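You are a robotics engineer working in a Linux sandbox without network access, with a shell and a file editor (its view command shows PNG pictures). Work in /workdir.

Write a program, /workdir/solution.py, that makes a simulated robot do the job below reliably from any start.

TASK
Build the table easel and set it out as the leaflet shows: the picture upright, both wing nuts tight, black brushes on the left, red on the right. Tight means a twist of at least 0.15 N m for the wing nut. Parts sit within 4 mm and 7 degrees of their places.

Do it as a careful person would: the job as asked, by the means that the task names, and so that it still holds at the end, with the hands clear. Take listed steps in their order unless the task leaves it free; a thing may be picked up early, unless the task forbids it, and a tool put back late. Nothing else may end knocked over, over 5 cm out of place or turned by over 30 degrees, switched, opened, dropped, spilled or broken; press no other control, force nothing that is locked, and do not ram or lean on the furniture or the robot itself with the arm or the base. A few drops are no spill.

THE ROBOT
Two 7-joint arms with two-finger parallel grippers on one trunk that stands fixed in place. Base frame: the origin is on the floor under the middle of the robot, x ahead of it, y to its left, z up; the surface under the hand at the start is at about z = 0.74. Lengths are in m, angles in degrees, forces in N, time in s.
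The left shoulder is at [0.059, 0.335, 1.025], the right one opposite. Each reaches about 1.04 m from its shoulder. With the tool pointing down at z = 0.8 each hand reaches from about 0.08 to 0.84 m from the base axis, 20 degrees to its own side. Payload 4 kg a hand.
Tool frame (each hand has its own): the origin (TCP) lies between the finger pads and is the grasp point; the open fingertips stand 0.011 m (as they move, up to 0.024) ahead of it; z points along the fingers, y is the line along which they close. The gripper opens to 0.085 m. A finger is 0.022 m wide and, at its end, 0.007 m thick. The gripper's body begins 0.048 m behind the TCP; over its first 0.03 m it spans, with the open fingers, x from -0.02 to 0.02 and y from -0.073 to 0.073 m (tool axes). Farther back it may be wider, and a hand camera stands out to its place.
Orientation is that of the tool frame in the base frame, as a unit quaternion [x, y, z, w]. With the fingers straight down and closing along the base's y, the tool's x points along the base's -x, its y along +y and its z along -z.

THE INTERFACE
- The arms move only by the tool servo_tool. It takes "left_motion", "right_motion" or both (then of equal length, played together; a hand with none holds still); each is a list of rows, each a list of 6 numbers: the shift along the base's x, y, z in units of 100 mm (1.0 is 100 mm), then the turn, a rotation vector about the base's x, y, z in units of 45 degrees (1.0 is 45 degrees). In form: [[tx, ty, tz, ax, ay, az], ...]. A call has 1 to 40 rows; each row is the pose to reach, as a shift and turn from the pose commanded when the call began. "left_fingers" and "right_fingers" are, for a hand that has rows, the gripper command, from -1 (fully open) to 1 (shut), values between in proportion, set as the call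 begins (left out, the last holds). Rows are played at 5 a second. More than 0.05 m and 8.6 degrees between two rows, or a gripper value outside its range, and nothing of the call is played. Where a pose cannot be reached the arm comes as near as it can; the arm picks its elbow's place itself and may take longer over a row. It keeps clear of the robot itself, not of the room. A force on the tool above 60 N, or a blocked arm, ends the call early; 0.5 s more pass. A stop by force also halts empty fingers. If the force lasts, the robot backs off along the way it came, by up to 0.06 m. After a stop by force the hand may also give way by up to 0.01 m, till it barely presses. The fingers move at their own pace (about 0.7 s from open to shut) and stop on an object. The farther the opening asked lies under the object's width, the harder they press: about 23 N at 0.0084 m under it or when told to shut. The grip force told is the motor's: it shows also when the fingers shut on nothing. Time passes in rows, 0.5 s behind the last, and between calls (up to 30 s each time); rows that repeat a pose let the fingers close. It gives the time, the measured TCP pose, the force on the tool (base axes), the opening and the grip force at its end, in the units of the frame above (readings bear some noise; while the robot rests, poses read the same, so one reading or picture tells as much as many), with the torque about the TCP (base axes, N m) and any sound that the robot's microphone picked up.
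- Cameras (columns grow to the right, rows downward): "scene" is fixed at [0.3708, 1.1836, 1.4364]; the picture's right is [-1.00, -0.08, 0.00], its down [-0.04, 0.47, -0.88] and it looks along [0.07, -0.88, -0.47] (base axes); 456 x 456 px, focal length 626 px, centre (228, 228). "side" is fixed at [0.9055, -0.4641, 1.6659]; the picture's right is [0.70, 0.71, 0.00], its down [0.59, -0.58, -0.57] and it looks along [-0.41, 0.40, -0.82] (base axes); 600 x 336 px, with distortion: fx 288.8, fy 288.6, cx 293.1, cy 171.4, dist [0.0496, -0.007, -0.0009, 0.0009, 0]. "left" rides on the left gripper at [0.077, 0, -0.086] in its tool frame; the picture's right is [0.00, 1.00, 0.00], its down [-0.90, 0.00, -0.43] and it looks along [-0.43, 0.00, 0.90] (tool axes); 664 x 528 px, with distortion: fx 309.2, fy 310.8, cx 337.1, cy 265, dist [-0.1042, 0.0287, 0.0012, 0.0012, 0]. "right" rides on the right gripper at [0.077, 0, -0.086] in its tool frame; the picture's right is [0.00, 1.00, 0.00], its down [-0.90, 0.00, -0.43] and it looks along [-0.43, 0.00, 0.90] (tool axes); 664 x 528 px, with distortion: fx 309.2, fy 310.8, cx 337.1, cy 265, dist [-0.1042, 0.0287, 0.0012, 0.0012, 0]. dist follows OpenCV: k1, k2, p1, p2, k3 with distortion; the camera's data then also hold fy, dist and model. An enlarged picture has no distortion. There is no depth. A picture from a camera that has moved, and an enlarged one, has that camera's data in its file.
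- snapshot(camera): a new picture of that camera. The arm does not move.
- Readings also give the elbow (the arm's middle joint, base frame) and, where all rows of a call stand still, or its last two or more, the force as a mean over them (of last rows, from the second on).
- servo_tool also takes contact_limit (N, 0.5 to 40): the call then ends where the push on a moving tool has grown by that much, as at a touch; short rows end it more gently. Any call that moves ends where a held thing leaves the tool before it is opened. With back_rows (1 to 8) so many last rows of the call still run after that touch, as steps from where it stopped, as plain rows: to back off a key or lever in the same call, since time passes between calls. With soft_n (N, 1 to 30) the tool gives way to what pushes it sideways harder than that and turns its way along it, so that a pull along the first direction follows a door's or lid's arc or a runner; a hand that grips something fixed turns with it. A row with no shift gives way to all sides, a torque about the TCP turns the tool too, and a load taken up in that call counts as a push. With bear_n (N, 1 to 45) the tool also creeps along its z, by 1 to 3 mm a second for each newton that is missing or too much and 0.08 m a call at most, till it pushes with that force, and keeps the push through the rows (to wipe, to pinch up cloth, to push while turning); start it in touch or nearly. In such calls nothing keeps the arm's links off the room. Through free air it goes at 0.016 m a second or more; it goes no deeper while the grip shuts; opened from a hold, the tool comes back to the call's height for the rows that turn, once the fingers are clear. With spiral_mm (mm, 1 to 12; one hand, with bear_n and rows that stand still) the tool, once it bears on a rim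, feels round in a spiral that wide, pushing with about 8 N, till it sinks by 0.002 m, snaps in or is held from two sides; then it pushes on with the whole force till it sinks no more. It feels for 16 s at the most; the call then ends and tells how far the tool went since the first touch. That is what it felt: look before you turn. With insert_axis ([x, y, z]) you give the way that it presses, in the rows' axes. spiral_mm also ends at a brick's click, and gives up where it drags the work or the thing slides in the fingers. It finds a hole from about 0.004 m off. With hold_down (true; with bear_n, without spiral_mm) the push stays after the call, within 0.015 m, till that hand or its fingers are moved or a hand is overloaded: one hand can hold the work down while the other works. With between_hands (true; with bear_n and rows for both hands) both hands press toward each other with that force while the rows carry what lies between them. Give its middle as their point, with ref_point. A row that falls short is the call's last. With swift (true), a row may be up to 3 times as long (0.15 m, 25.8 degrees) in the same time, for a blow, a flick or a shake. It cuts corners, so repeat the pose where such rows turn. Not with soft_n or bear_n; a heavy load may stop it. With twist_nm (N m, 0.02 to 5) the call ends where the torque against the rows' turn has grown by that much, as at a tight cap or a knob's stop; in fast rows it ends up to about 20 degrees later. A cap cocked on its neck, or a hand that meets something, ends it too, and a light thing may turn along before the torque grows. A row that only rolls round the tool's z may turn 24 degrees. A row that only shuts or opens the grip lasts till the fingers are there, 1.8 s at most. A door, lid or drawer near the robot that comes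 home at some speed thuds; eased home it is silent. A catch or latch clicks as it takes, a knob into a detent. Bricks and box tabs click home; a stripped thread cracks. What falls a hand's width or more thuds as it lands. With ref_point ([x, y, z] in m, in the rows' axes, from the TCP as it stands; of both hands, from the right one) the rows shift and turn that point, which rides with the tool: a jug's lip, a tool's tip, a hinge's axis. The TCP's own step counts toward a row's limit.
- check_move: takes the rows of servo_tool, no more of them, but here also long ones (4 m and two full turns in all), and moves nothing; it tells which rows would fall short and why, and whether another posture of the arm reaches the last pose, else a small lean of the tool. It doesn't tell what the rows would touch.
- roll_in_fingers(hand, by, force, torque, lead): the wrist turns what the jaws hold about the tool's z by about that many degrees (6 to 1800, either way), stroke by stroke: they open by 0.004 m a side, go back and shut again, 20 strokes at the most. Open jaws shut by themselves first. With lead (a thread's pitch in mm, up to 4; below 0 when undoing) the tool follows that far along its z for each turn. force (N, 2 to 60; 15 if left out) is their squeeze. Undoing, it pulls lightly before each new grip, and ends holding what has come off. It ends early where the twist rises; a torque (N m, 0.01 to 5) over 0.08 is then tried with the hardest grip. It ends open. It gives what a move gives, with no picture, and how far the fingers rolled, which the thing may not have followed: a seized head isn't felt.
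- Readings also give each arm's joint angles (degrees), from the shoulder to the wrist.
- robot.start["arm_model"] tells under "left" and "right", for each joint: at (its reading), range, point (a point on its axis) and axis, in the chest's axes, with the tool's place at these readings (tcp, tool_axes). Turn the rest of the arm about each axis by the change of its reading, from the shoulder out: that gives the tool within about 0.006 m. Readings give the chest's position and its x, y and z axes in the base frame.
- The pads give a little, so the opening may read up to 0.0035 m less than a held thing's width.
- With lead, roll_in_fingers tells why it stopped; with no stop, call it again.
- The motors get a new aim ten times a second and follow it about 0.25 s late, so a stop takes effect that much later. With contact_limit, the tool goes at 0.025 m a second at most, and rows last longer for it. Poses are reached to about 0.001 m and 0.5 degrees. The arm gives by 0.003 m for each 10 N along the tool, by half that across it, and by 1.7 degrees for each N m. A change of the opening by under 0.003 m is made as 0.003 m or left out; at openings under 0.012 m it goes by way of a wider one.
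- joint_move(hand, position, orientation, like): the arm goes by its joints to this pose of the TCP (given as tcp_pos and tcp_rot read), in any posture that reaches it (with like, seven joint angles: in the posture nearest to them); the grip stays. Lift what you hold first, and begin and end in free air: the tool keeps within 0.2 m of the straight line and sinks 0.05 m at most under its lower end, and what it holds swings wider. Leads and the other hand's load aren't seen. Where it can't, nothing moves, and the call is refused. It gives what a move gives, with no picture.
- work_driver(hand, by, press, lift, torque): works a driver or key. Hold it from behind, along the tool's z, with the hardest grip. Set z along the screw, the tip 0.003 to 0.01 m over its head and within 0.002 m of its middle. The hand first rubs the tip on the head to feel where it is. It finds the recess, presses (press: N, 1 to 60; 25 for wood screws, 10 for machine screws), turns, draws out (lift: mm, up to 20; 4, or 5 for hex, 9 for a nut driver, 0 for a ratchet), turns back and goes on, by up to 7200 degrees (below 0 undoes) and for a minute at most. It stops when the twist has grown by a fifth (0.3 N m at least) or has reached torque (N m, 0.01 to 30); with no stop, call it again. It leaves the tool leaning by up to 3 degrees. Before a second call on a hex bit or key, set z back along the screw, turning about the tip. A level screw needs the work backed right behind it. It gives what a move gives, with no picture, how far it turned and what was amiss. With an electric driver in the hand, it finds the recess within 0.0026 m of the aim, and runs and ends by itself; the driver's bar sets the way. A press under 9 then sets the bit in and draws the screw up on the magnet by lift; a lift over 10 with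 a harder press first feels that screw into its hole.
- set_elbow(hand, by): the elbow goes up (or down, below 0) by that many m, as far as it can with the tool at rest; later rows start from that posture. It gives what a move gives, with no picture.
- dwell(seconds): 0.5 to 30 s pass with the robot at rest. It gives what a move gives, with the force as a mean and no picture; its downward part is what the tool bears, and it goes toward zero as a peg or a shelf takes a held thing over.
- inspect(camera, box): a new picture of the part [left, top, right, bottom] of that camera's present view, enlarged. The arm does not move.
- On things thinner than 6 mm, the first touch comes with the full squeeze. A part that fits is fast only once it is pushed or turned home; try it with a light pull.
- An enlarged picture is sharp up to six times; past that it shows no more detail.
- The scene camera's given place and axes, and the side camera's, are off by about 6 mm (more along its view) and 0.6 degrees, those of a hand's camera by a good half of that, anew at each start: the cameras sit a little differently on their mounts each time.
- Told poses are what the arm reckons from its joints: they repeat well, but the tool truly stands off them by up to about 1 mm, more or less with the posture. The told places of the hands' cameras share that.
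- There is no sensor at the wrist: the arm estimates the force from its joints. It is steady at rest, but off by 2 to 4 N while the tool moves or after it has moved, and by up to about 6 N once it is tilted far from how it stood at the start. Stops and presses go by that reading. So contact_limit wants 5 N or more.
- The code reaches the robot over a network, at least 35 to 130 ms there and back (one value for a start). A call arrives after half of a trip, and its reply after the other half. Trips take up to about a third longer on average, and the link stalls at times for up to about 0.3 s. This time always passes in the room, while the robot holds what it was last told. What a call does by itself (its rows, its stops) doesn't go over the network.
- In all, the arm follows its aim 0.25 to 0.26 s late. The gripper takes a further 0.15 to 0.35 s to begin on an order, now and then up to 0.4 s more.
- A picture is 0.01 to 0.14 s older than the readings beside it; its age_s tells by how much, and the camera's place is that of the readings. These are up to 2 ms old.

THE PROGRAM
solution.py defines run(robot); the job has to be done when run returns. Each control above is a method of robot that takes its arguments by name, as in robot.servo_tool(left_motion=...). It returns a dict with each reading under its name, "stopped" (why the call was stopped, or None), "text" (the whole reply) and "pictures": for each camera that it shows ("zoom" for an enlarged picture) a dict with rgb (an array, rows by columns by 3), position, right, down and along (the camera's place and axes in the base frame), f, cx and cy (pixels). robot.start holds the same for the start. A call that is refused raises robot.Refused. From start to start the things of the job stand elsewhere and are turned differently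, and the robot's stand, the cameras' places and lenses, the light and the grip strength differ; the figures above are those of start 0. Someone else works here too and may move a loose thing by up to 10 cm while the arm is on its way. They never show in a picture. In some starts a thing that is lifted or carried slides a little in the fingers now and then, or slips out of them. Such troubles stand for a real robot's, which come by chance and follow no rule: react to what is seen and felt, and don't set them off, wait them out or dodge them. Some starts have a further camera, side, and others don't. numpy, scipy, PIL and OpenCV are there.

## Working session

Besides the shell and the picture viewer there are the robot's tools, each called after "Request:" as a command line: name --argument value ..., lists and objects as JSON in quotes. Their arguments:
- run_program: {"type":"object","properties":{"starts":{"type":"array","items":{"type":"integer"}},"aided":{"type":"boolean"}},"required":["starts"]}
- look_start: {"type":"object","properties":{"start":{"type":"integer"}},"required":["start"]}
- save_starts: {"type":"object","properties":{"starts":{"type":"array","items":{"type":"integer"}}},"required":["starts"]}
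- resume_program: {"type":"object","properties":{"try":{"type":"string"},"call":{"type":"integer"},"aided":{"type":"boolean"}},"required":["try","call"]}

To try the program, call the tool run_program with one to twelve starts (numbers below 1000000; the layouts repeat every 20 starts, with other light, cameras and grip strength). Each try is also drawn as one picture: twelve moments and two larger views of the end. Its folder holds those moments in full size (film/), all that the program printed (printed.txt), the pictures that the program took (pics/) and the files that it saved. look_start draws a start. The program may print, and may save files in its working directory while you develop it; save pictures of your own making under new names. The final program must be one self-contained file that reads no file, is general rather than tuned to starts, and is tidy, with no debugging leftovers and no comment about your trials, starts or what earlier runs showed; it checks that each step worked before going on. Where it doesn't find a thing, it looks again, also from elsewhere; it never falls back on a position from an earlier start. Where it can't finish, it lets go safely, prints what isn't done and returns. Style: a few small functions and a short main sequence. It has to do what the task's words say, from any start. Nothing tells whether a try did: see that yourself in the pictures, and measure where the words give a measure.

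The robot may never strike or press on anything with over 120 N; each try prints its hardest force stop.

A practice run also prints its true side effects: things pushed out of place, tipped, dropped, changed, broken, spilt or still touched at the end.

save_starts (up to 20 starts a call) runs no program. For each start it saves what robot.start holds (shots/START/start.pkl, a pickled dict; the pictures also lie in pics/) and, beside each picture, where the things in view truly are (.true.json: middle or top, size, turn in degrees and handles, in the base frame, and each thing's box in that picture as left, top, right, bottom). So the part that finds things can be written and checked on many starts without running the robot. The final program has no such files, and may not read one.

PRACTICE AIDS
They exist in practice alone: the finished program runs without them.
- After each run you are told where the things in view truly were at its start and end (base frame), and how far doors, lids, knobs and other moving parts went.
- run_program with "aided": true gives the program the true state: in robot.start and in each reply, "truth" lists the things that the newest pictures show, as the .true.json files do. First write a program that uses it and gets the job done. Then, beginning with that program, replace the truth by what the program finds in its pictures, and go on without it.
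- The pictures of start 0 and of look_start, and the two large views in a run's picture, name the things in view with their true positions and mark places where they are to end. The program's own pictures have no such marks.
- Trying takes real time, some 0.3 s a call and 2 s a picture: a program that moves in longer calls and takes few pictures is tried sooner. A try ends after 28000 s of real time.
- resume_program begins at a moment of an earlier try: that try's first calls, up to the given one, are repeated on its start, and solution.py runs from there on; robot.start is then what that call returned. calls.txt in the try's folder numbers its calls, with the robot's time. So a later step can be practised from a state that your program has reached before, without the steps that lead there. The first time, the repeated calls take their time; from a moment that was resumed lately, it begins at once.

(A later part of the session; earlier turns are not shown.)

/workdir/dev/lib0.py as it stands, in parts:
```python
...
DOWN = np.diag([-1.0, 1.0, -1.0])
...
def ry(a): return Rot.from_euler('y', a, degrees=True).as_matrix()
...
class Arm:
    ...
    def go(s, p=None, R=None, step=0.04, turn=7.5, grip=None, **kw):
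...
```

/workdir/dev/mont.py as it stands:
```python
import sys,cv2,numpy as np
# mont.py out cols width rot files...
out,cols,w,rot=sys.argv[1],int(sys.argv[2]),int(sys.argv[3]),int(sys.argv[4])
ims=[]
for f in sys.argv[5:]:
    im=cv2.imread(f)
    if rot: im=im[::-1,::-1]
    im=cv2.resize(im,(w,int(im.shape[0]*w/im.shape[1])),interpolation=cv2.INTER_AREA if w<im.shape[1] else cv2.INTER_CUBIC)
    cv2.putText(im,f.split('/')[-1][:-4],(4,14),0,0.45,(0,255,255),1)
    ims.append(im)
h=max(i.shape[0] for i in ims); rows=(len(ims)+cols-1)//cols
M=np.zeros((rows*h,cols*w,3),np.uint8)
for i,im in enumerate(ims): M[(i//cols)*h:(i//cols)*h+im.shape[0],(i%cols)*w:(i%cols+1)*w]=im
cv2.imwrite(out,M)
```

View /tmp/a.png

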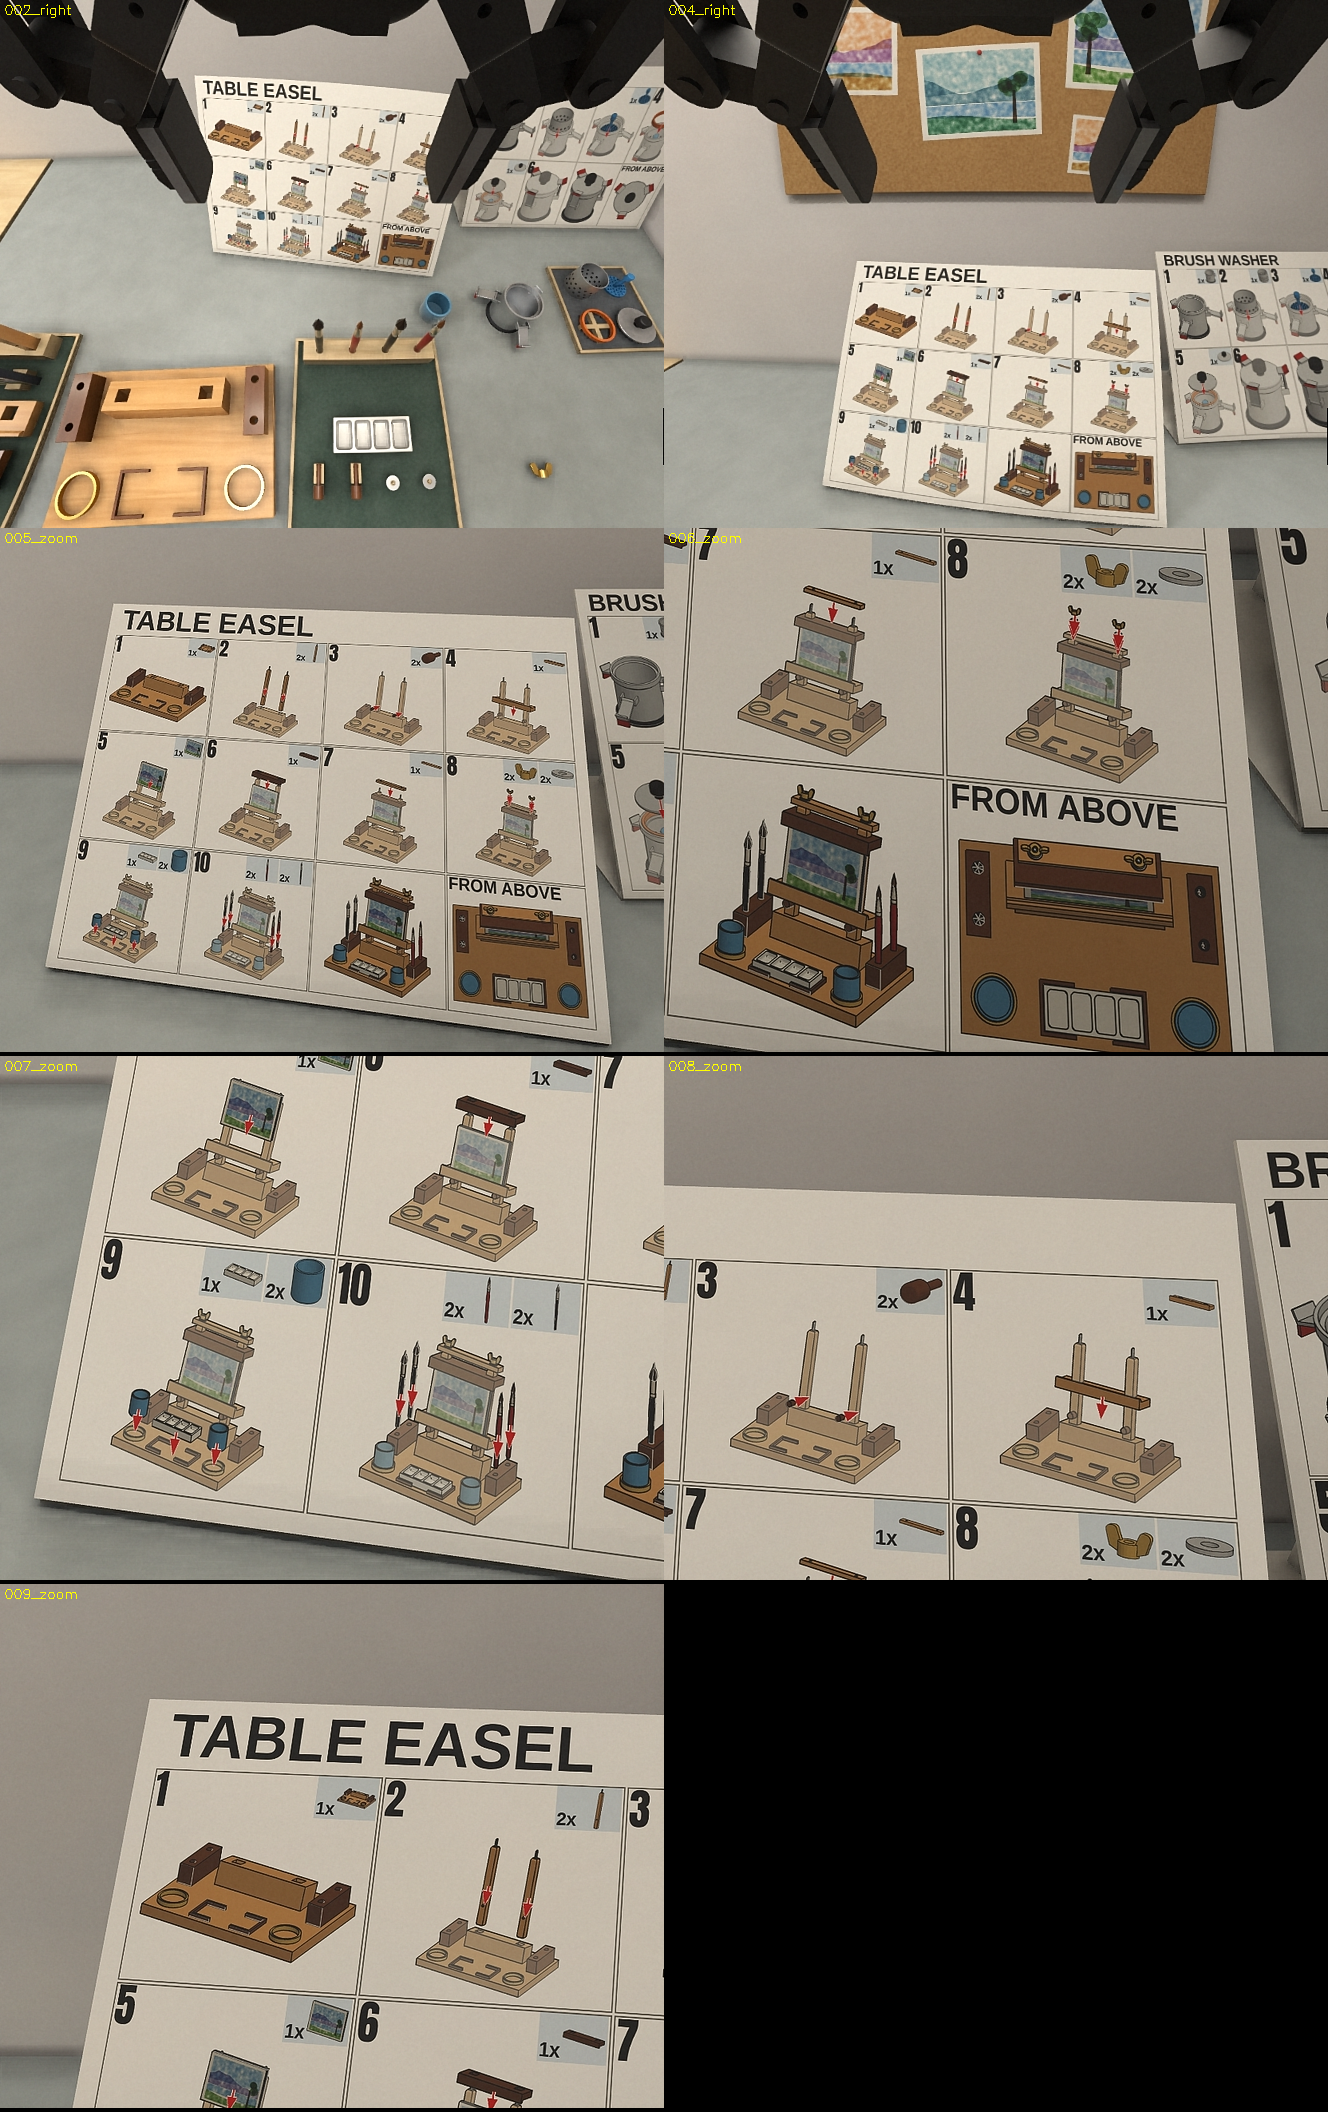

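```bash
cd /workdir; cat >> dev/lib0.py <<'EOF'
CAM = np.array([0.077, 0, -0.086]); CAMZ = np.array([-0.43, 0, 0.903])
def project(pic, P):
    P = np.atleast_2d(P) - pic['position']
    x, y, z = P @ pic['right'], P @ pic['down'], P @ pic['along']
    x, y = x / z, y / z
    if 'dist' in pic:
        k1, k2, p1, p2, k3 = pic['dist']; r2 = x * x + y * y; g = 1 + k1 * r2 + k2 * r2 * r2 + k3 * r2 ** 3
        x, y = x * g + 2 * p1 * x * y + p2 * (r2 + 2 * x * x), y * g + p1 * (r2 + 2 * y * y) + 2 * p2 * x * y
    return np.c_[pic['cx'] + pic['f'] * x, pic['cy'] + pic.get('fy', pic['f']) * y]
def zoom_at(robot, arm, P, half, base=None):
    pic = dict(robot.start['pictures'][arm.side])
    pic['position'] = arm.p + arm.R @ CAM
    pic['right'] = arm.R @ [0, 1, 0]; pic['down'] = arm.R @ [-.903, 0, -.43]; pic['along'] = arm.R @ CAMZ
    u, v = project(pic, np.array(P))[0]
    d = (np.array(P) - pic['position']) @ pic['along']
    h = half / d * 309
    box = [int(max(0, u - h)), int(max(0, v - h * .8)), int(min(664, u + h)), int(min(528, v + h * .8))]
    return robot.inspect(camera=arm.side, box=box)
EOF
cat dev/lib0.py > solution.py; cat >> solution.py <<'EOF'
def run(robot):
    R = Arm(robot, 'right'); L = Arm(robot, 'left')
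    R.go([0.62, -0.17, 1.17], ry(-5) @ DOWN)
    r = R.go([0.76, -0.19, 1.05], ry(-35) @ DOWN)
    r = robot.snapshot(camera='right')
    for v in range(0, 330, 100):
        for u in range(100, 560, 150):
            robot.inspect(camera='right', box=[u, v, u+160, v+125])
EOF
```

```text
(no output)
```

Request:
run_program --starts '[0]'

```text
start 0: the program crashed; ended at 4 s after 7 calls; force stops 0; side effects: none; picture: runs/003_start0/film.png
truly, at the start (base frame, m): easel base middle [0.531, 0.049, 0.77], turned -86.0 degrees; easel upright middle [0.656, 0.425, 0.859], turned -89.0 degrees; ledge peg middle [0.484, -0.165, 0.761], turned -90.0 degrees; steel washer middle [0.48, -0.265, 0.756], turned -90.0 degrees; blue water pot middle [0.358, -0.309, 0.761], turned 43.0 degrees; easel upright middle [0.657, 0.305, 0.859], turned -89.0 degrees; ledge peg middle [0.484, -0.215, 0.761], turned -90.0 degrees; steel washer middle [0.48, -0.315, 0.756], turned -90.0 degrees; blue water pot middle [0.731, -0.359, 0.761], turned 106.0 degrees; easel ledge middle [0.549, 0.364, 0.757], turned -89.0 degrees; painted landscape block middle [0.604, 0.364, 0.798], turned -89.0 degrees; easel clamp bar middle [0.484, 0.363, 0.758], turned -89.0 degrees; easel head rail middle [0.421, 0.362, 0.758], turned -89.0 degrees; four well china palette middle [0.541, -0.24, 0.754], turned -90.0 degrees; black mop paintbrush middle [0.658, -0.165, 0.83], turned -90.0 degrees; black mop paintbrush middle [0.658, -0.265, 0.83], turned -90.0 degrees
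truly, at the end (base frame, m): easel base middle [0.531, 0.049, 0.77], turned -86.0 degrees; easel upright middle [0.656, 0.425, 0.859], turned -89.0 degrees; ledge peg middle [0.484, -0.165, 0.761], turned -90.0 degrees; steel washer middle [0.48, -0.265, 0.756], turned -90.0 degrees; blue water pot middle [0.358, -0.309, 0.761], turned 43.0 degrees; easel upright middle [0.657, 0.305, 0.859], turned -89.0 degrees; ledge peg middle [0.484, -0.215, 0.761], turned -90.0 degrees; steel washer middle [0.48, -0.315, 0.756], turned -90.0 degrees; blue water pot middle [0.731, -0.359, 0.761], turned 106.0 degrees; easel ledge middle [0.549, 0.364, 0.757], turned -89.0 degrees; painted landscape block middle [0.604, 0.364, 0.798], turned -89.0 degrees; easel clamp bar middle [0.484, 0.363, 0.758], turned -89.0 degrees; easel head rail middle [0.421, 0.362, 0.758], turned -89.0 degrees; four well china palette middle [0.541, -0.24, 0.754], turned -90.0 degrees; black mop paintbrush middle [0.658, -0.165, 0.83], turned -90.0 degrees; black mop paintbrush middle [0.658, -0.265, 0.83], turned -90.0 degrees
Traceback (most recent call last):
  File "solution.py", line 57, in run
    robot.inspect(camera='right', box=[u, v, u+160, v+125])
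    ~~~~~~~~~~~~~^^^^^^^^^^^^^^^^^^^^^^^^^^^^^^^^^^^^^^^^^^
Refused: 710 is not a number from 0 to 664
```

```bash
cd /workdir; d=$(ls -d runs/* | tail -1); python3 dev/mont.py /tmp/a.png 4 400 1 $(ls $d/pics/*_zoom.png | tac) $d/pics/003_right.png
```

```text
(no output)
```

View /tmp/a.png

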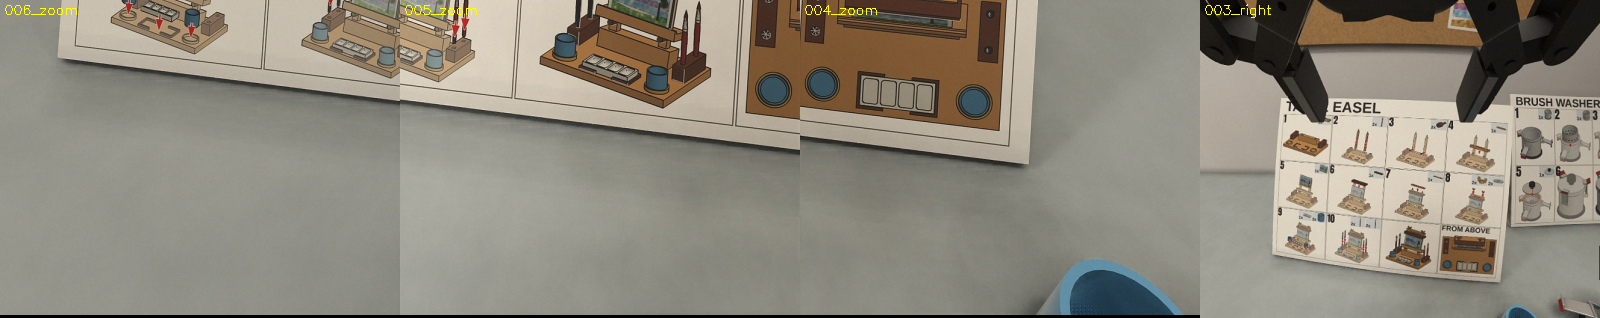

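```bash
cd /workdir; cat dev/lib0.py > solution.py; cat >> solution.py <<'EOF'
def run(robot):
    R = Arm(robot, 'right'); L = Arm(robot, 'left')
    R.go([0.62, -0.17, 1.17], ry(-5) @ DOWN)
    r = R.go([0.76, -0.19, 1.05], ry(-35) @ DOWN)
    for u,v in [(315,112),(215,100),(310,280),(215,280),(500,195),(410,195),(310,195),(215,195)]:
        robot.inspect(camera='right', box=[u-56, v-45, u+56, v+45])
    R.go([0.55, -0.24, 1.1], DOWN)
    R.go([0.484, -0.24, 0.86], DOWN)
    robot.snapshot(camera='right')
    for P,h in [([.484,-.19,.761],.05),([.48,-.29,.756],.045),([.541,-.24,.754],.07)]: zoom_at(robot,R,P,h)
    R.go([0.58, -0.24, 0.86], ry(-45)@DOWN)
    robot.snapshot(camera='right')
    R.go([0.45, -0.24, 0.86], ry(-45)@DOWN)
    robot.snapshot(camera='right')
    R.go([0.43, -0.22, 0.82], ry(-35)@DOWN)
    for P,h in [([.484,-.19,.761],.05),([.48,-.29,.756],.045)]: zoom_at(robot,R,P,h)
    R.go([0.48, -0.45, 0.86], DOWN)
    robot.snapshot(camera='right')
    R.go([0.40, -0.25, 0.86], DOWN)
    robot.snapshot(camera='right')
    R.go([0.40, -0.35, 1.1], DOWN)
    # left
    L.go([0.56,0.05,0.95], DOWN); robot.snapshot(camera='left')
    L.go([0.60,0.05,0.88], DOWN); robot.snapshot(camera='left')
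    for P,h in [([.58,.11,.79],.04),([.59,-.01,.79],.04)]: zoom_at(robot,L,P,h)
    L.go([0.45,0.05,0.88], ry(-35)@DOWN); robot.snapshot(camera='left')
    L.go([0.45,0.36,0.92], DOWN); robot.snapshot(camera='left')
    L.go([0.52,0.36,0.90], DOWN); robot.snapshot(camera='left')
    L.go([0.45,0.36,0.90], ry(-45)@DOWN); robot.snapshot(camera='left')
    for P,h in [([.657,.305,.95],.04),([.657,.305,.82],.06),([.6,.364,.80],.1)]: zoom_at(robot,L,P,h)
    for P,h in [([.55,.364,.77],.12)]:
        robot.inspect(camera='scene', box=[50,260,250,420])
    robot.inspect(camera='scene', box=[125,200,245,310])
    robot.inspect(camera='scene', box=[125,125,245,225])
EOF
```

```text
(no output)
```

Request:
run_program --starts '[0]'

```text
start 0: the program ran to its end; ended at 38 s after 48 calls; force stops 0; side effects: none; picture: runs/004_start0/film.png
truly, at the start (base frame, m): easel base middle [0.531, 0.049, 0.77], turned -86.0 degrees; easel upright middle [0.656, 0.425, 0.859], turned -89.0 degrees; ledge peg middle [0.484, -0.165, 0.761], turned -90.0 degrees; steel washer middle [0.48, -0.265, 0.756], turned -90.0 degrees; blue water pot middle [0.358, -0.309, 0.761], turned 43.0 degrees; easel upright middle [0.657, 0.305, 0.859], turned -89.0 degrees; ledge peg middle [0.484, -0.215, 0.761], turned -90.0 degrees; steel washer middle [0.48, -0.315, 0.756], turned -90.0 degrees; blue water pot middle [0.731, -0.359, 0.761], turned 106.0 degrees; easel ledge middle [0.549, 0.364, 0.757], turned -89.0 degrees; painted landscape block middle [0.604, 0.364, 0.798], turned -89.0 degrees; easel clamp bar middle [0.484, 0.363, 0.758], turned -89.0 degrees; easel head rail middle [0.421, 0.362, 0.758], turned -89.0 degrees; four well china palette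 middle [0.541, -0.24, 0.754], turned -90.0 degrees; black mop paintbrush middle [0.658, -0.165, 0.83], turned -90.0 degrees; black mop paintbrush middle [0.658, -0.265, 0.83], turned -90.0 degrees
truly, at the end (base frame, m): easel base middle [0.531, 0.049, 0.77], turned -86.0 degrees; easel upright middle [0.656, 0.425, 0.859], turned -89.0 degrees; ledge peg middle [0.484, -0.165, 0.761], turned -90.0 degrees; steel washer middle [0.48, -0.265, 0.756], turned -90.0 degrees; blue water pot middle [0.358, -0.309, 0.761], turned 43.0 degrees; easel upright middle [0.657, 0.305, 0.859], turned -89.0 degrees; ledge peg middle [0.484, -0.215, 0.761], turned -90.0 degrees; steel washer middle [0.48, -0.315, 0.756], turned -90.0 degrees; blue water pot middle [0.731, -0.359, 0.761], turned 106.0 degrees; easel ledge middle [0.549, 0.364, 0.757], turned -89.0 degrees; painted landscape block middle [0.604, 0.364, 0.798], turned -89.0 degrees; easel clamp bar middle [0.484, 0.363, 0.758], turned -89.0 degrees; easel head rail middle [0.421, 0.362, 0.758], turned -89.0 degrees; four well china palette middle [0.541, -0.24, 0.754], turned -90.0 degrees; black mop paintbrush middle [0.658, -0.165, 0.83], turned -90.0 degrees; black mop paintbrush middle [0.658, -0.265, 0.83], turned -90.0 degrees
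```

```bash
cd /workdir; d=$(ls -d runs/* | tail -1); ls $d/pics/*.png | xargs -n1 basename | tr '\n' ' '; python3 dev/mont.py /tmp/a.png 3 600 1 $(ls $d/pics/*_zoom.png | head -8)
```

```text
000_left.png 000_right.png 000_scene.png 000_side.png 003_zoom.png 004_zoom.png 005_zoom.png 006_zoom.png 007_zoom.png 008_zoom.png 009_zoom.png 010_zoom.png 014_right.png 015_zoom.png 016_zoom.png 017_zoom.png 020_right.png 022_right.png 024_zoom.png 025_zoom.png 028_right.png 030_right.png 034_left.png 036_left.png 037_zoom.png 038_zoom.png 040_left.png 043_left.png 045_left.png 048_left.png 049_zoom.png 050_zoom.png 051_zoom.png 052_zoom.png 053_zoom.png 054_zoom.png 
```

View /tmp/a.png

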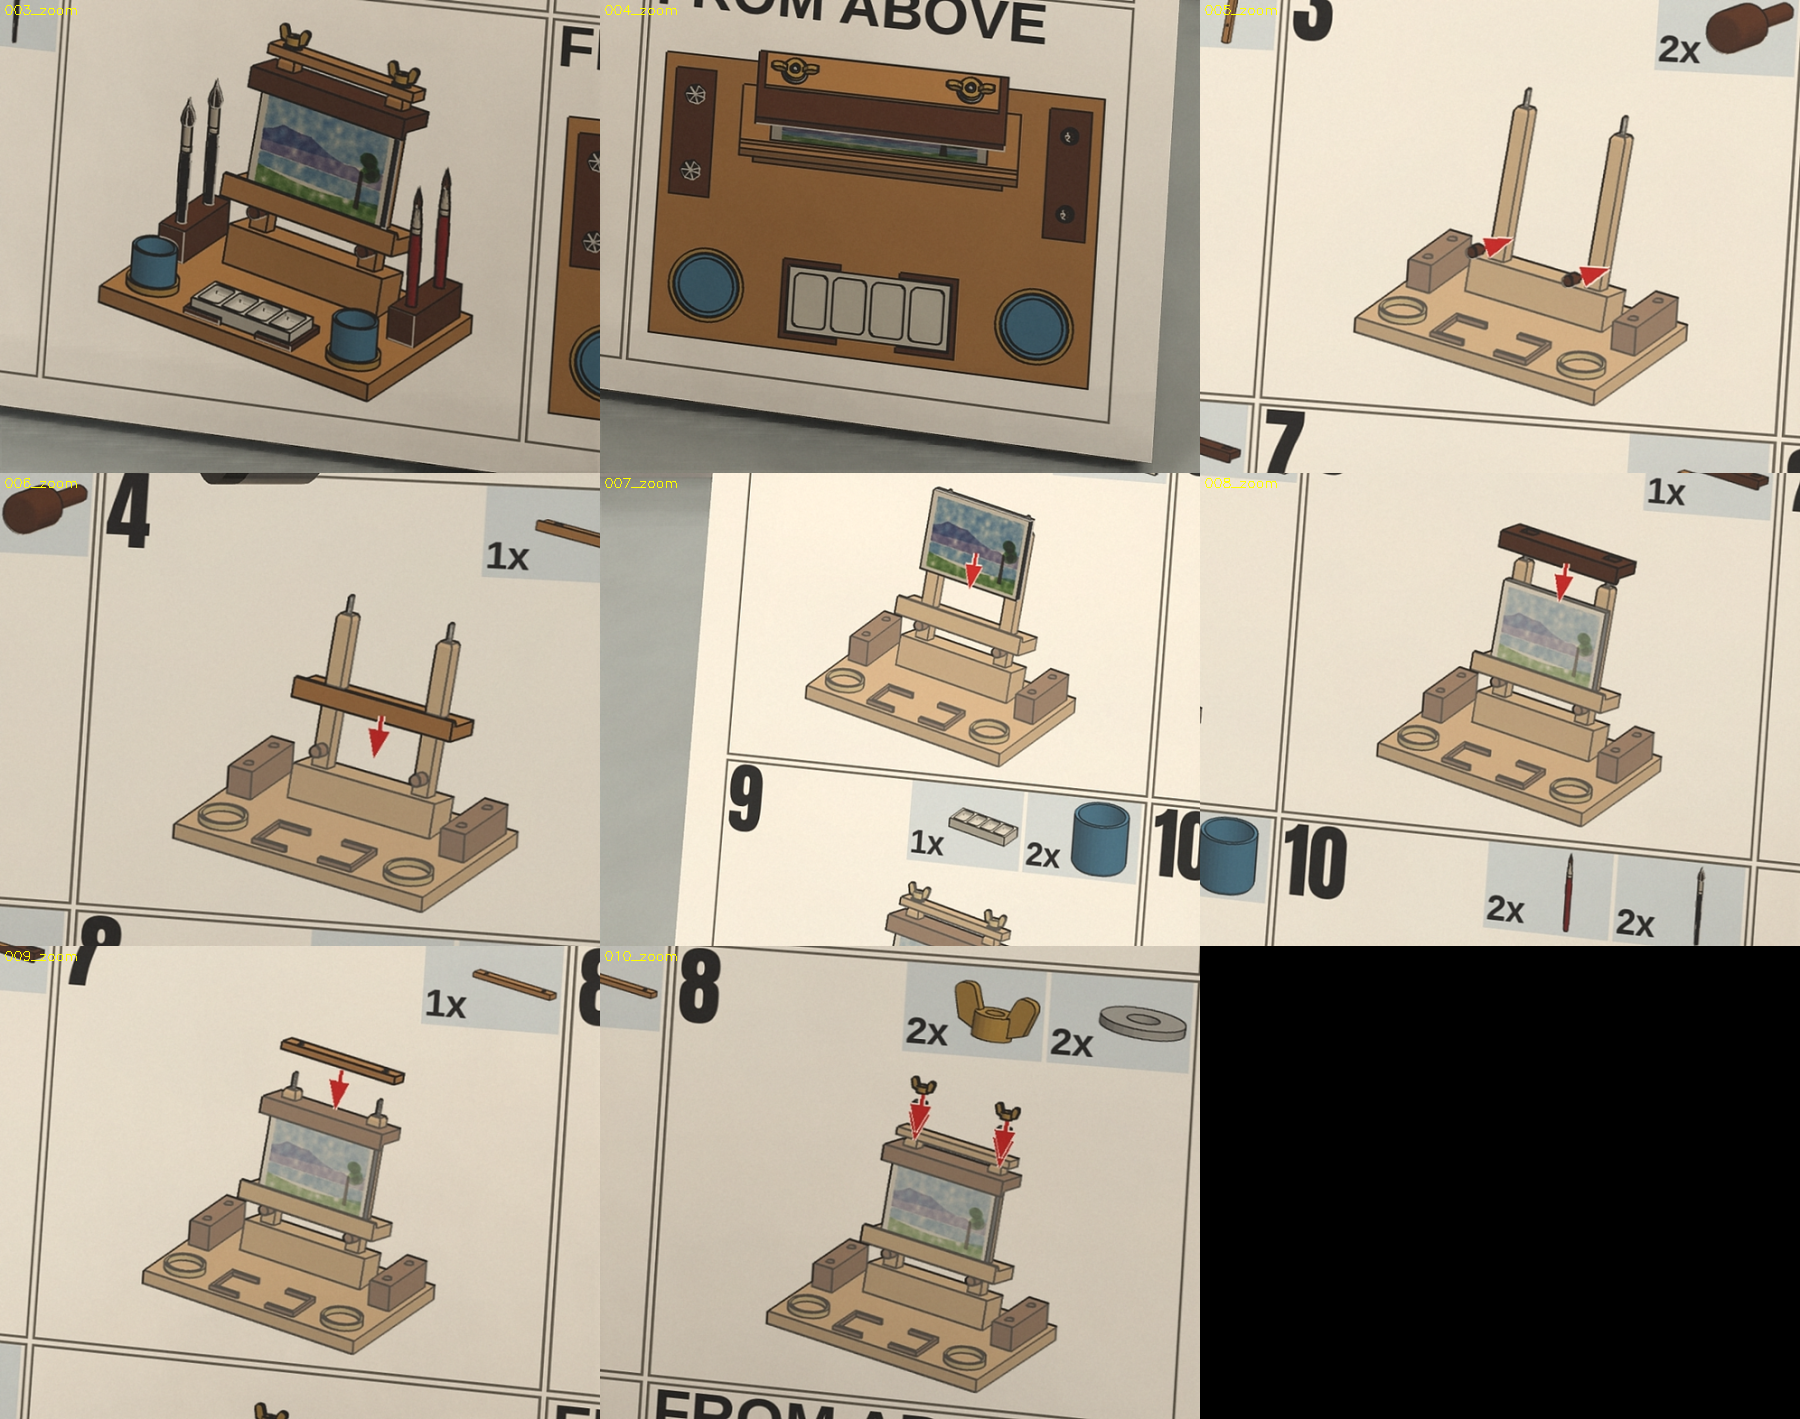

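```bash
cd /workdir; p=runs/004_start0/pics; python3 dev/mont.py /tmp/a.png 3 600 1 $p/01[4-7]*.png $p/02[0-9]*.png; python3 dev/mont.py /tmp/b.png 3 600 1 $p/03[4-9]*.png $p/04*.png; python3 dev/mont.py /tmp/c.png 3 600 0 $p/05*.png $p/030*.png
```

```text
(no output)
```

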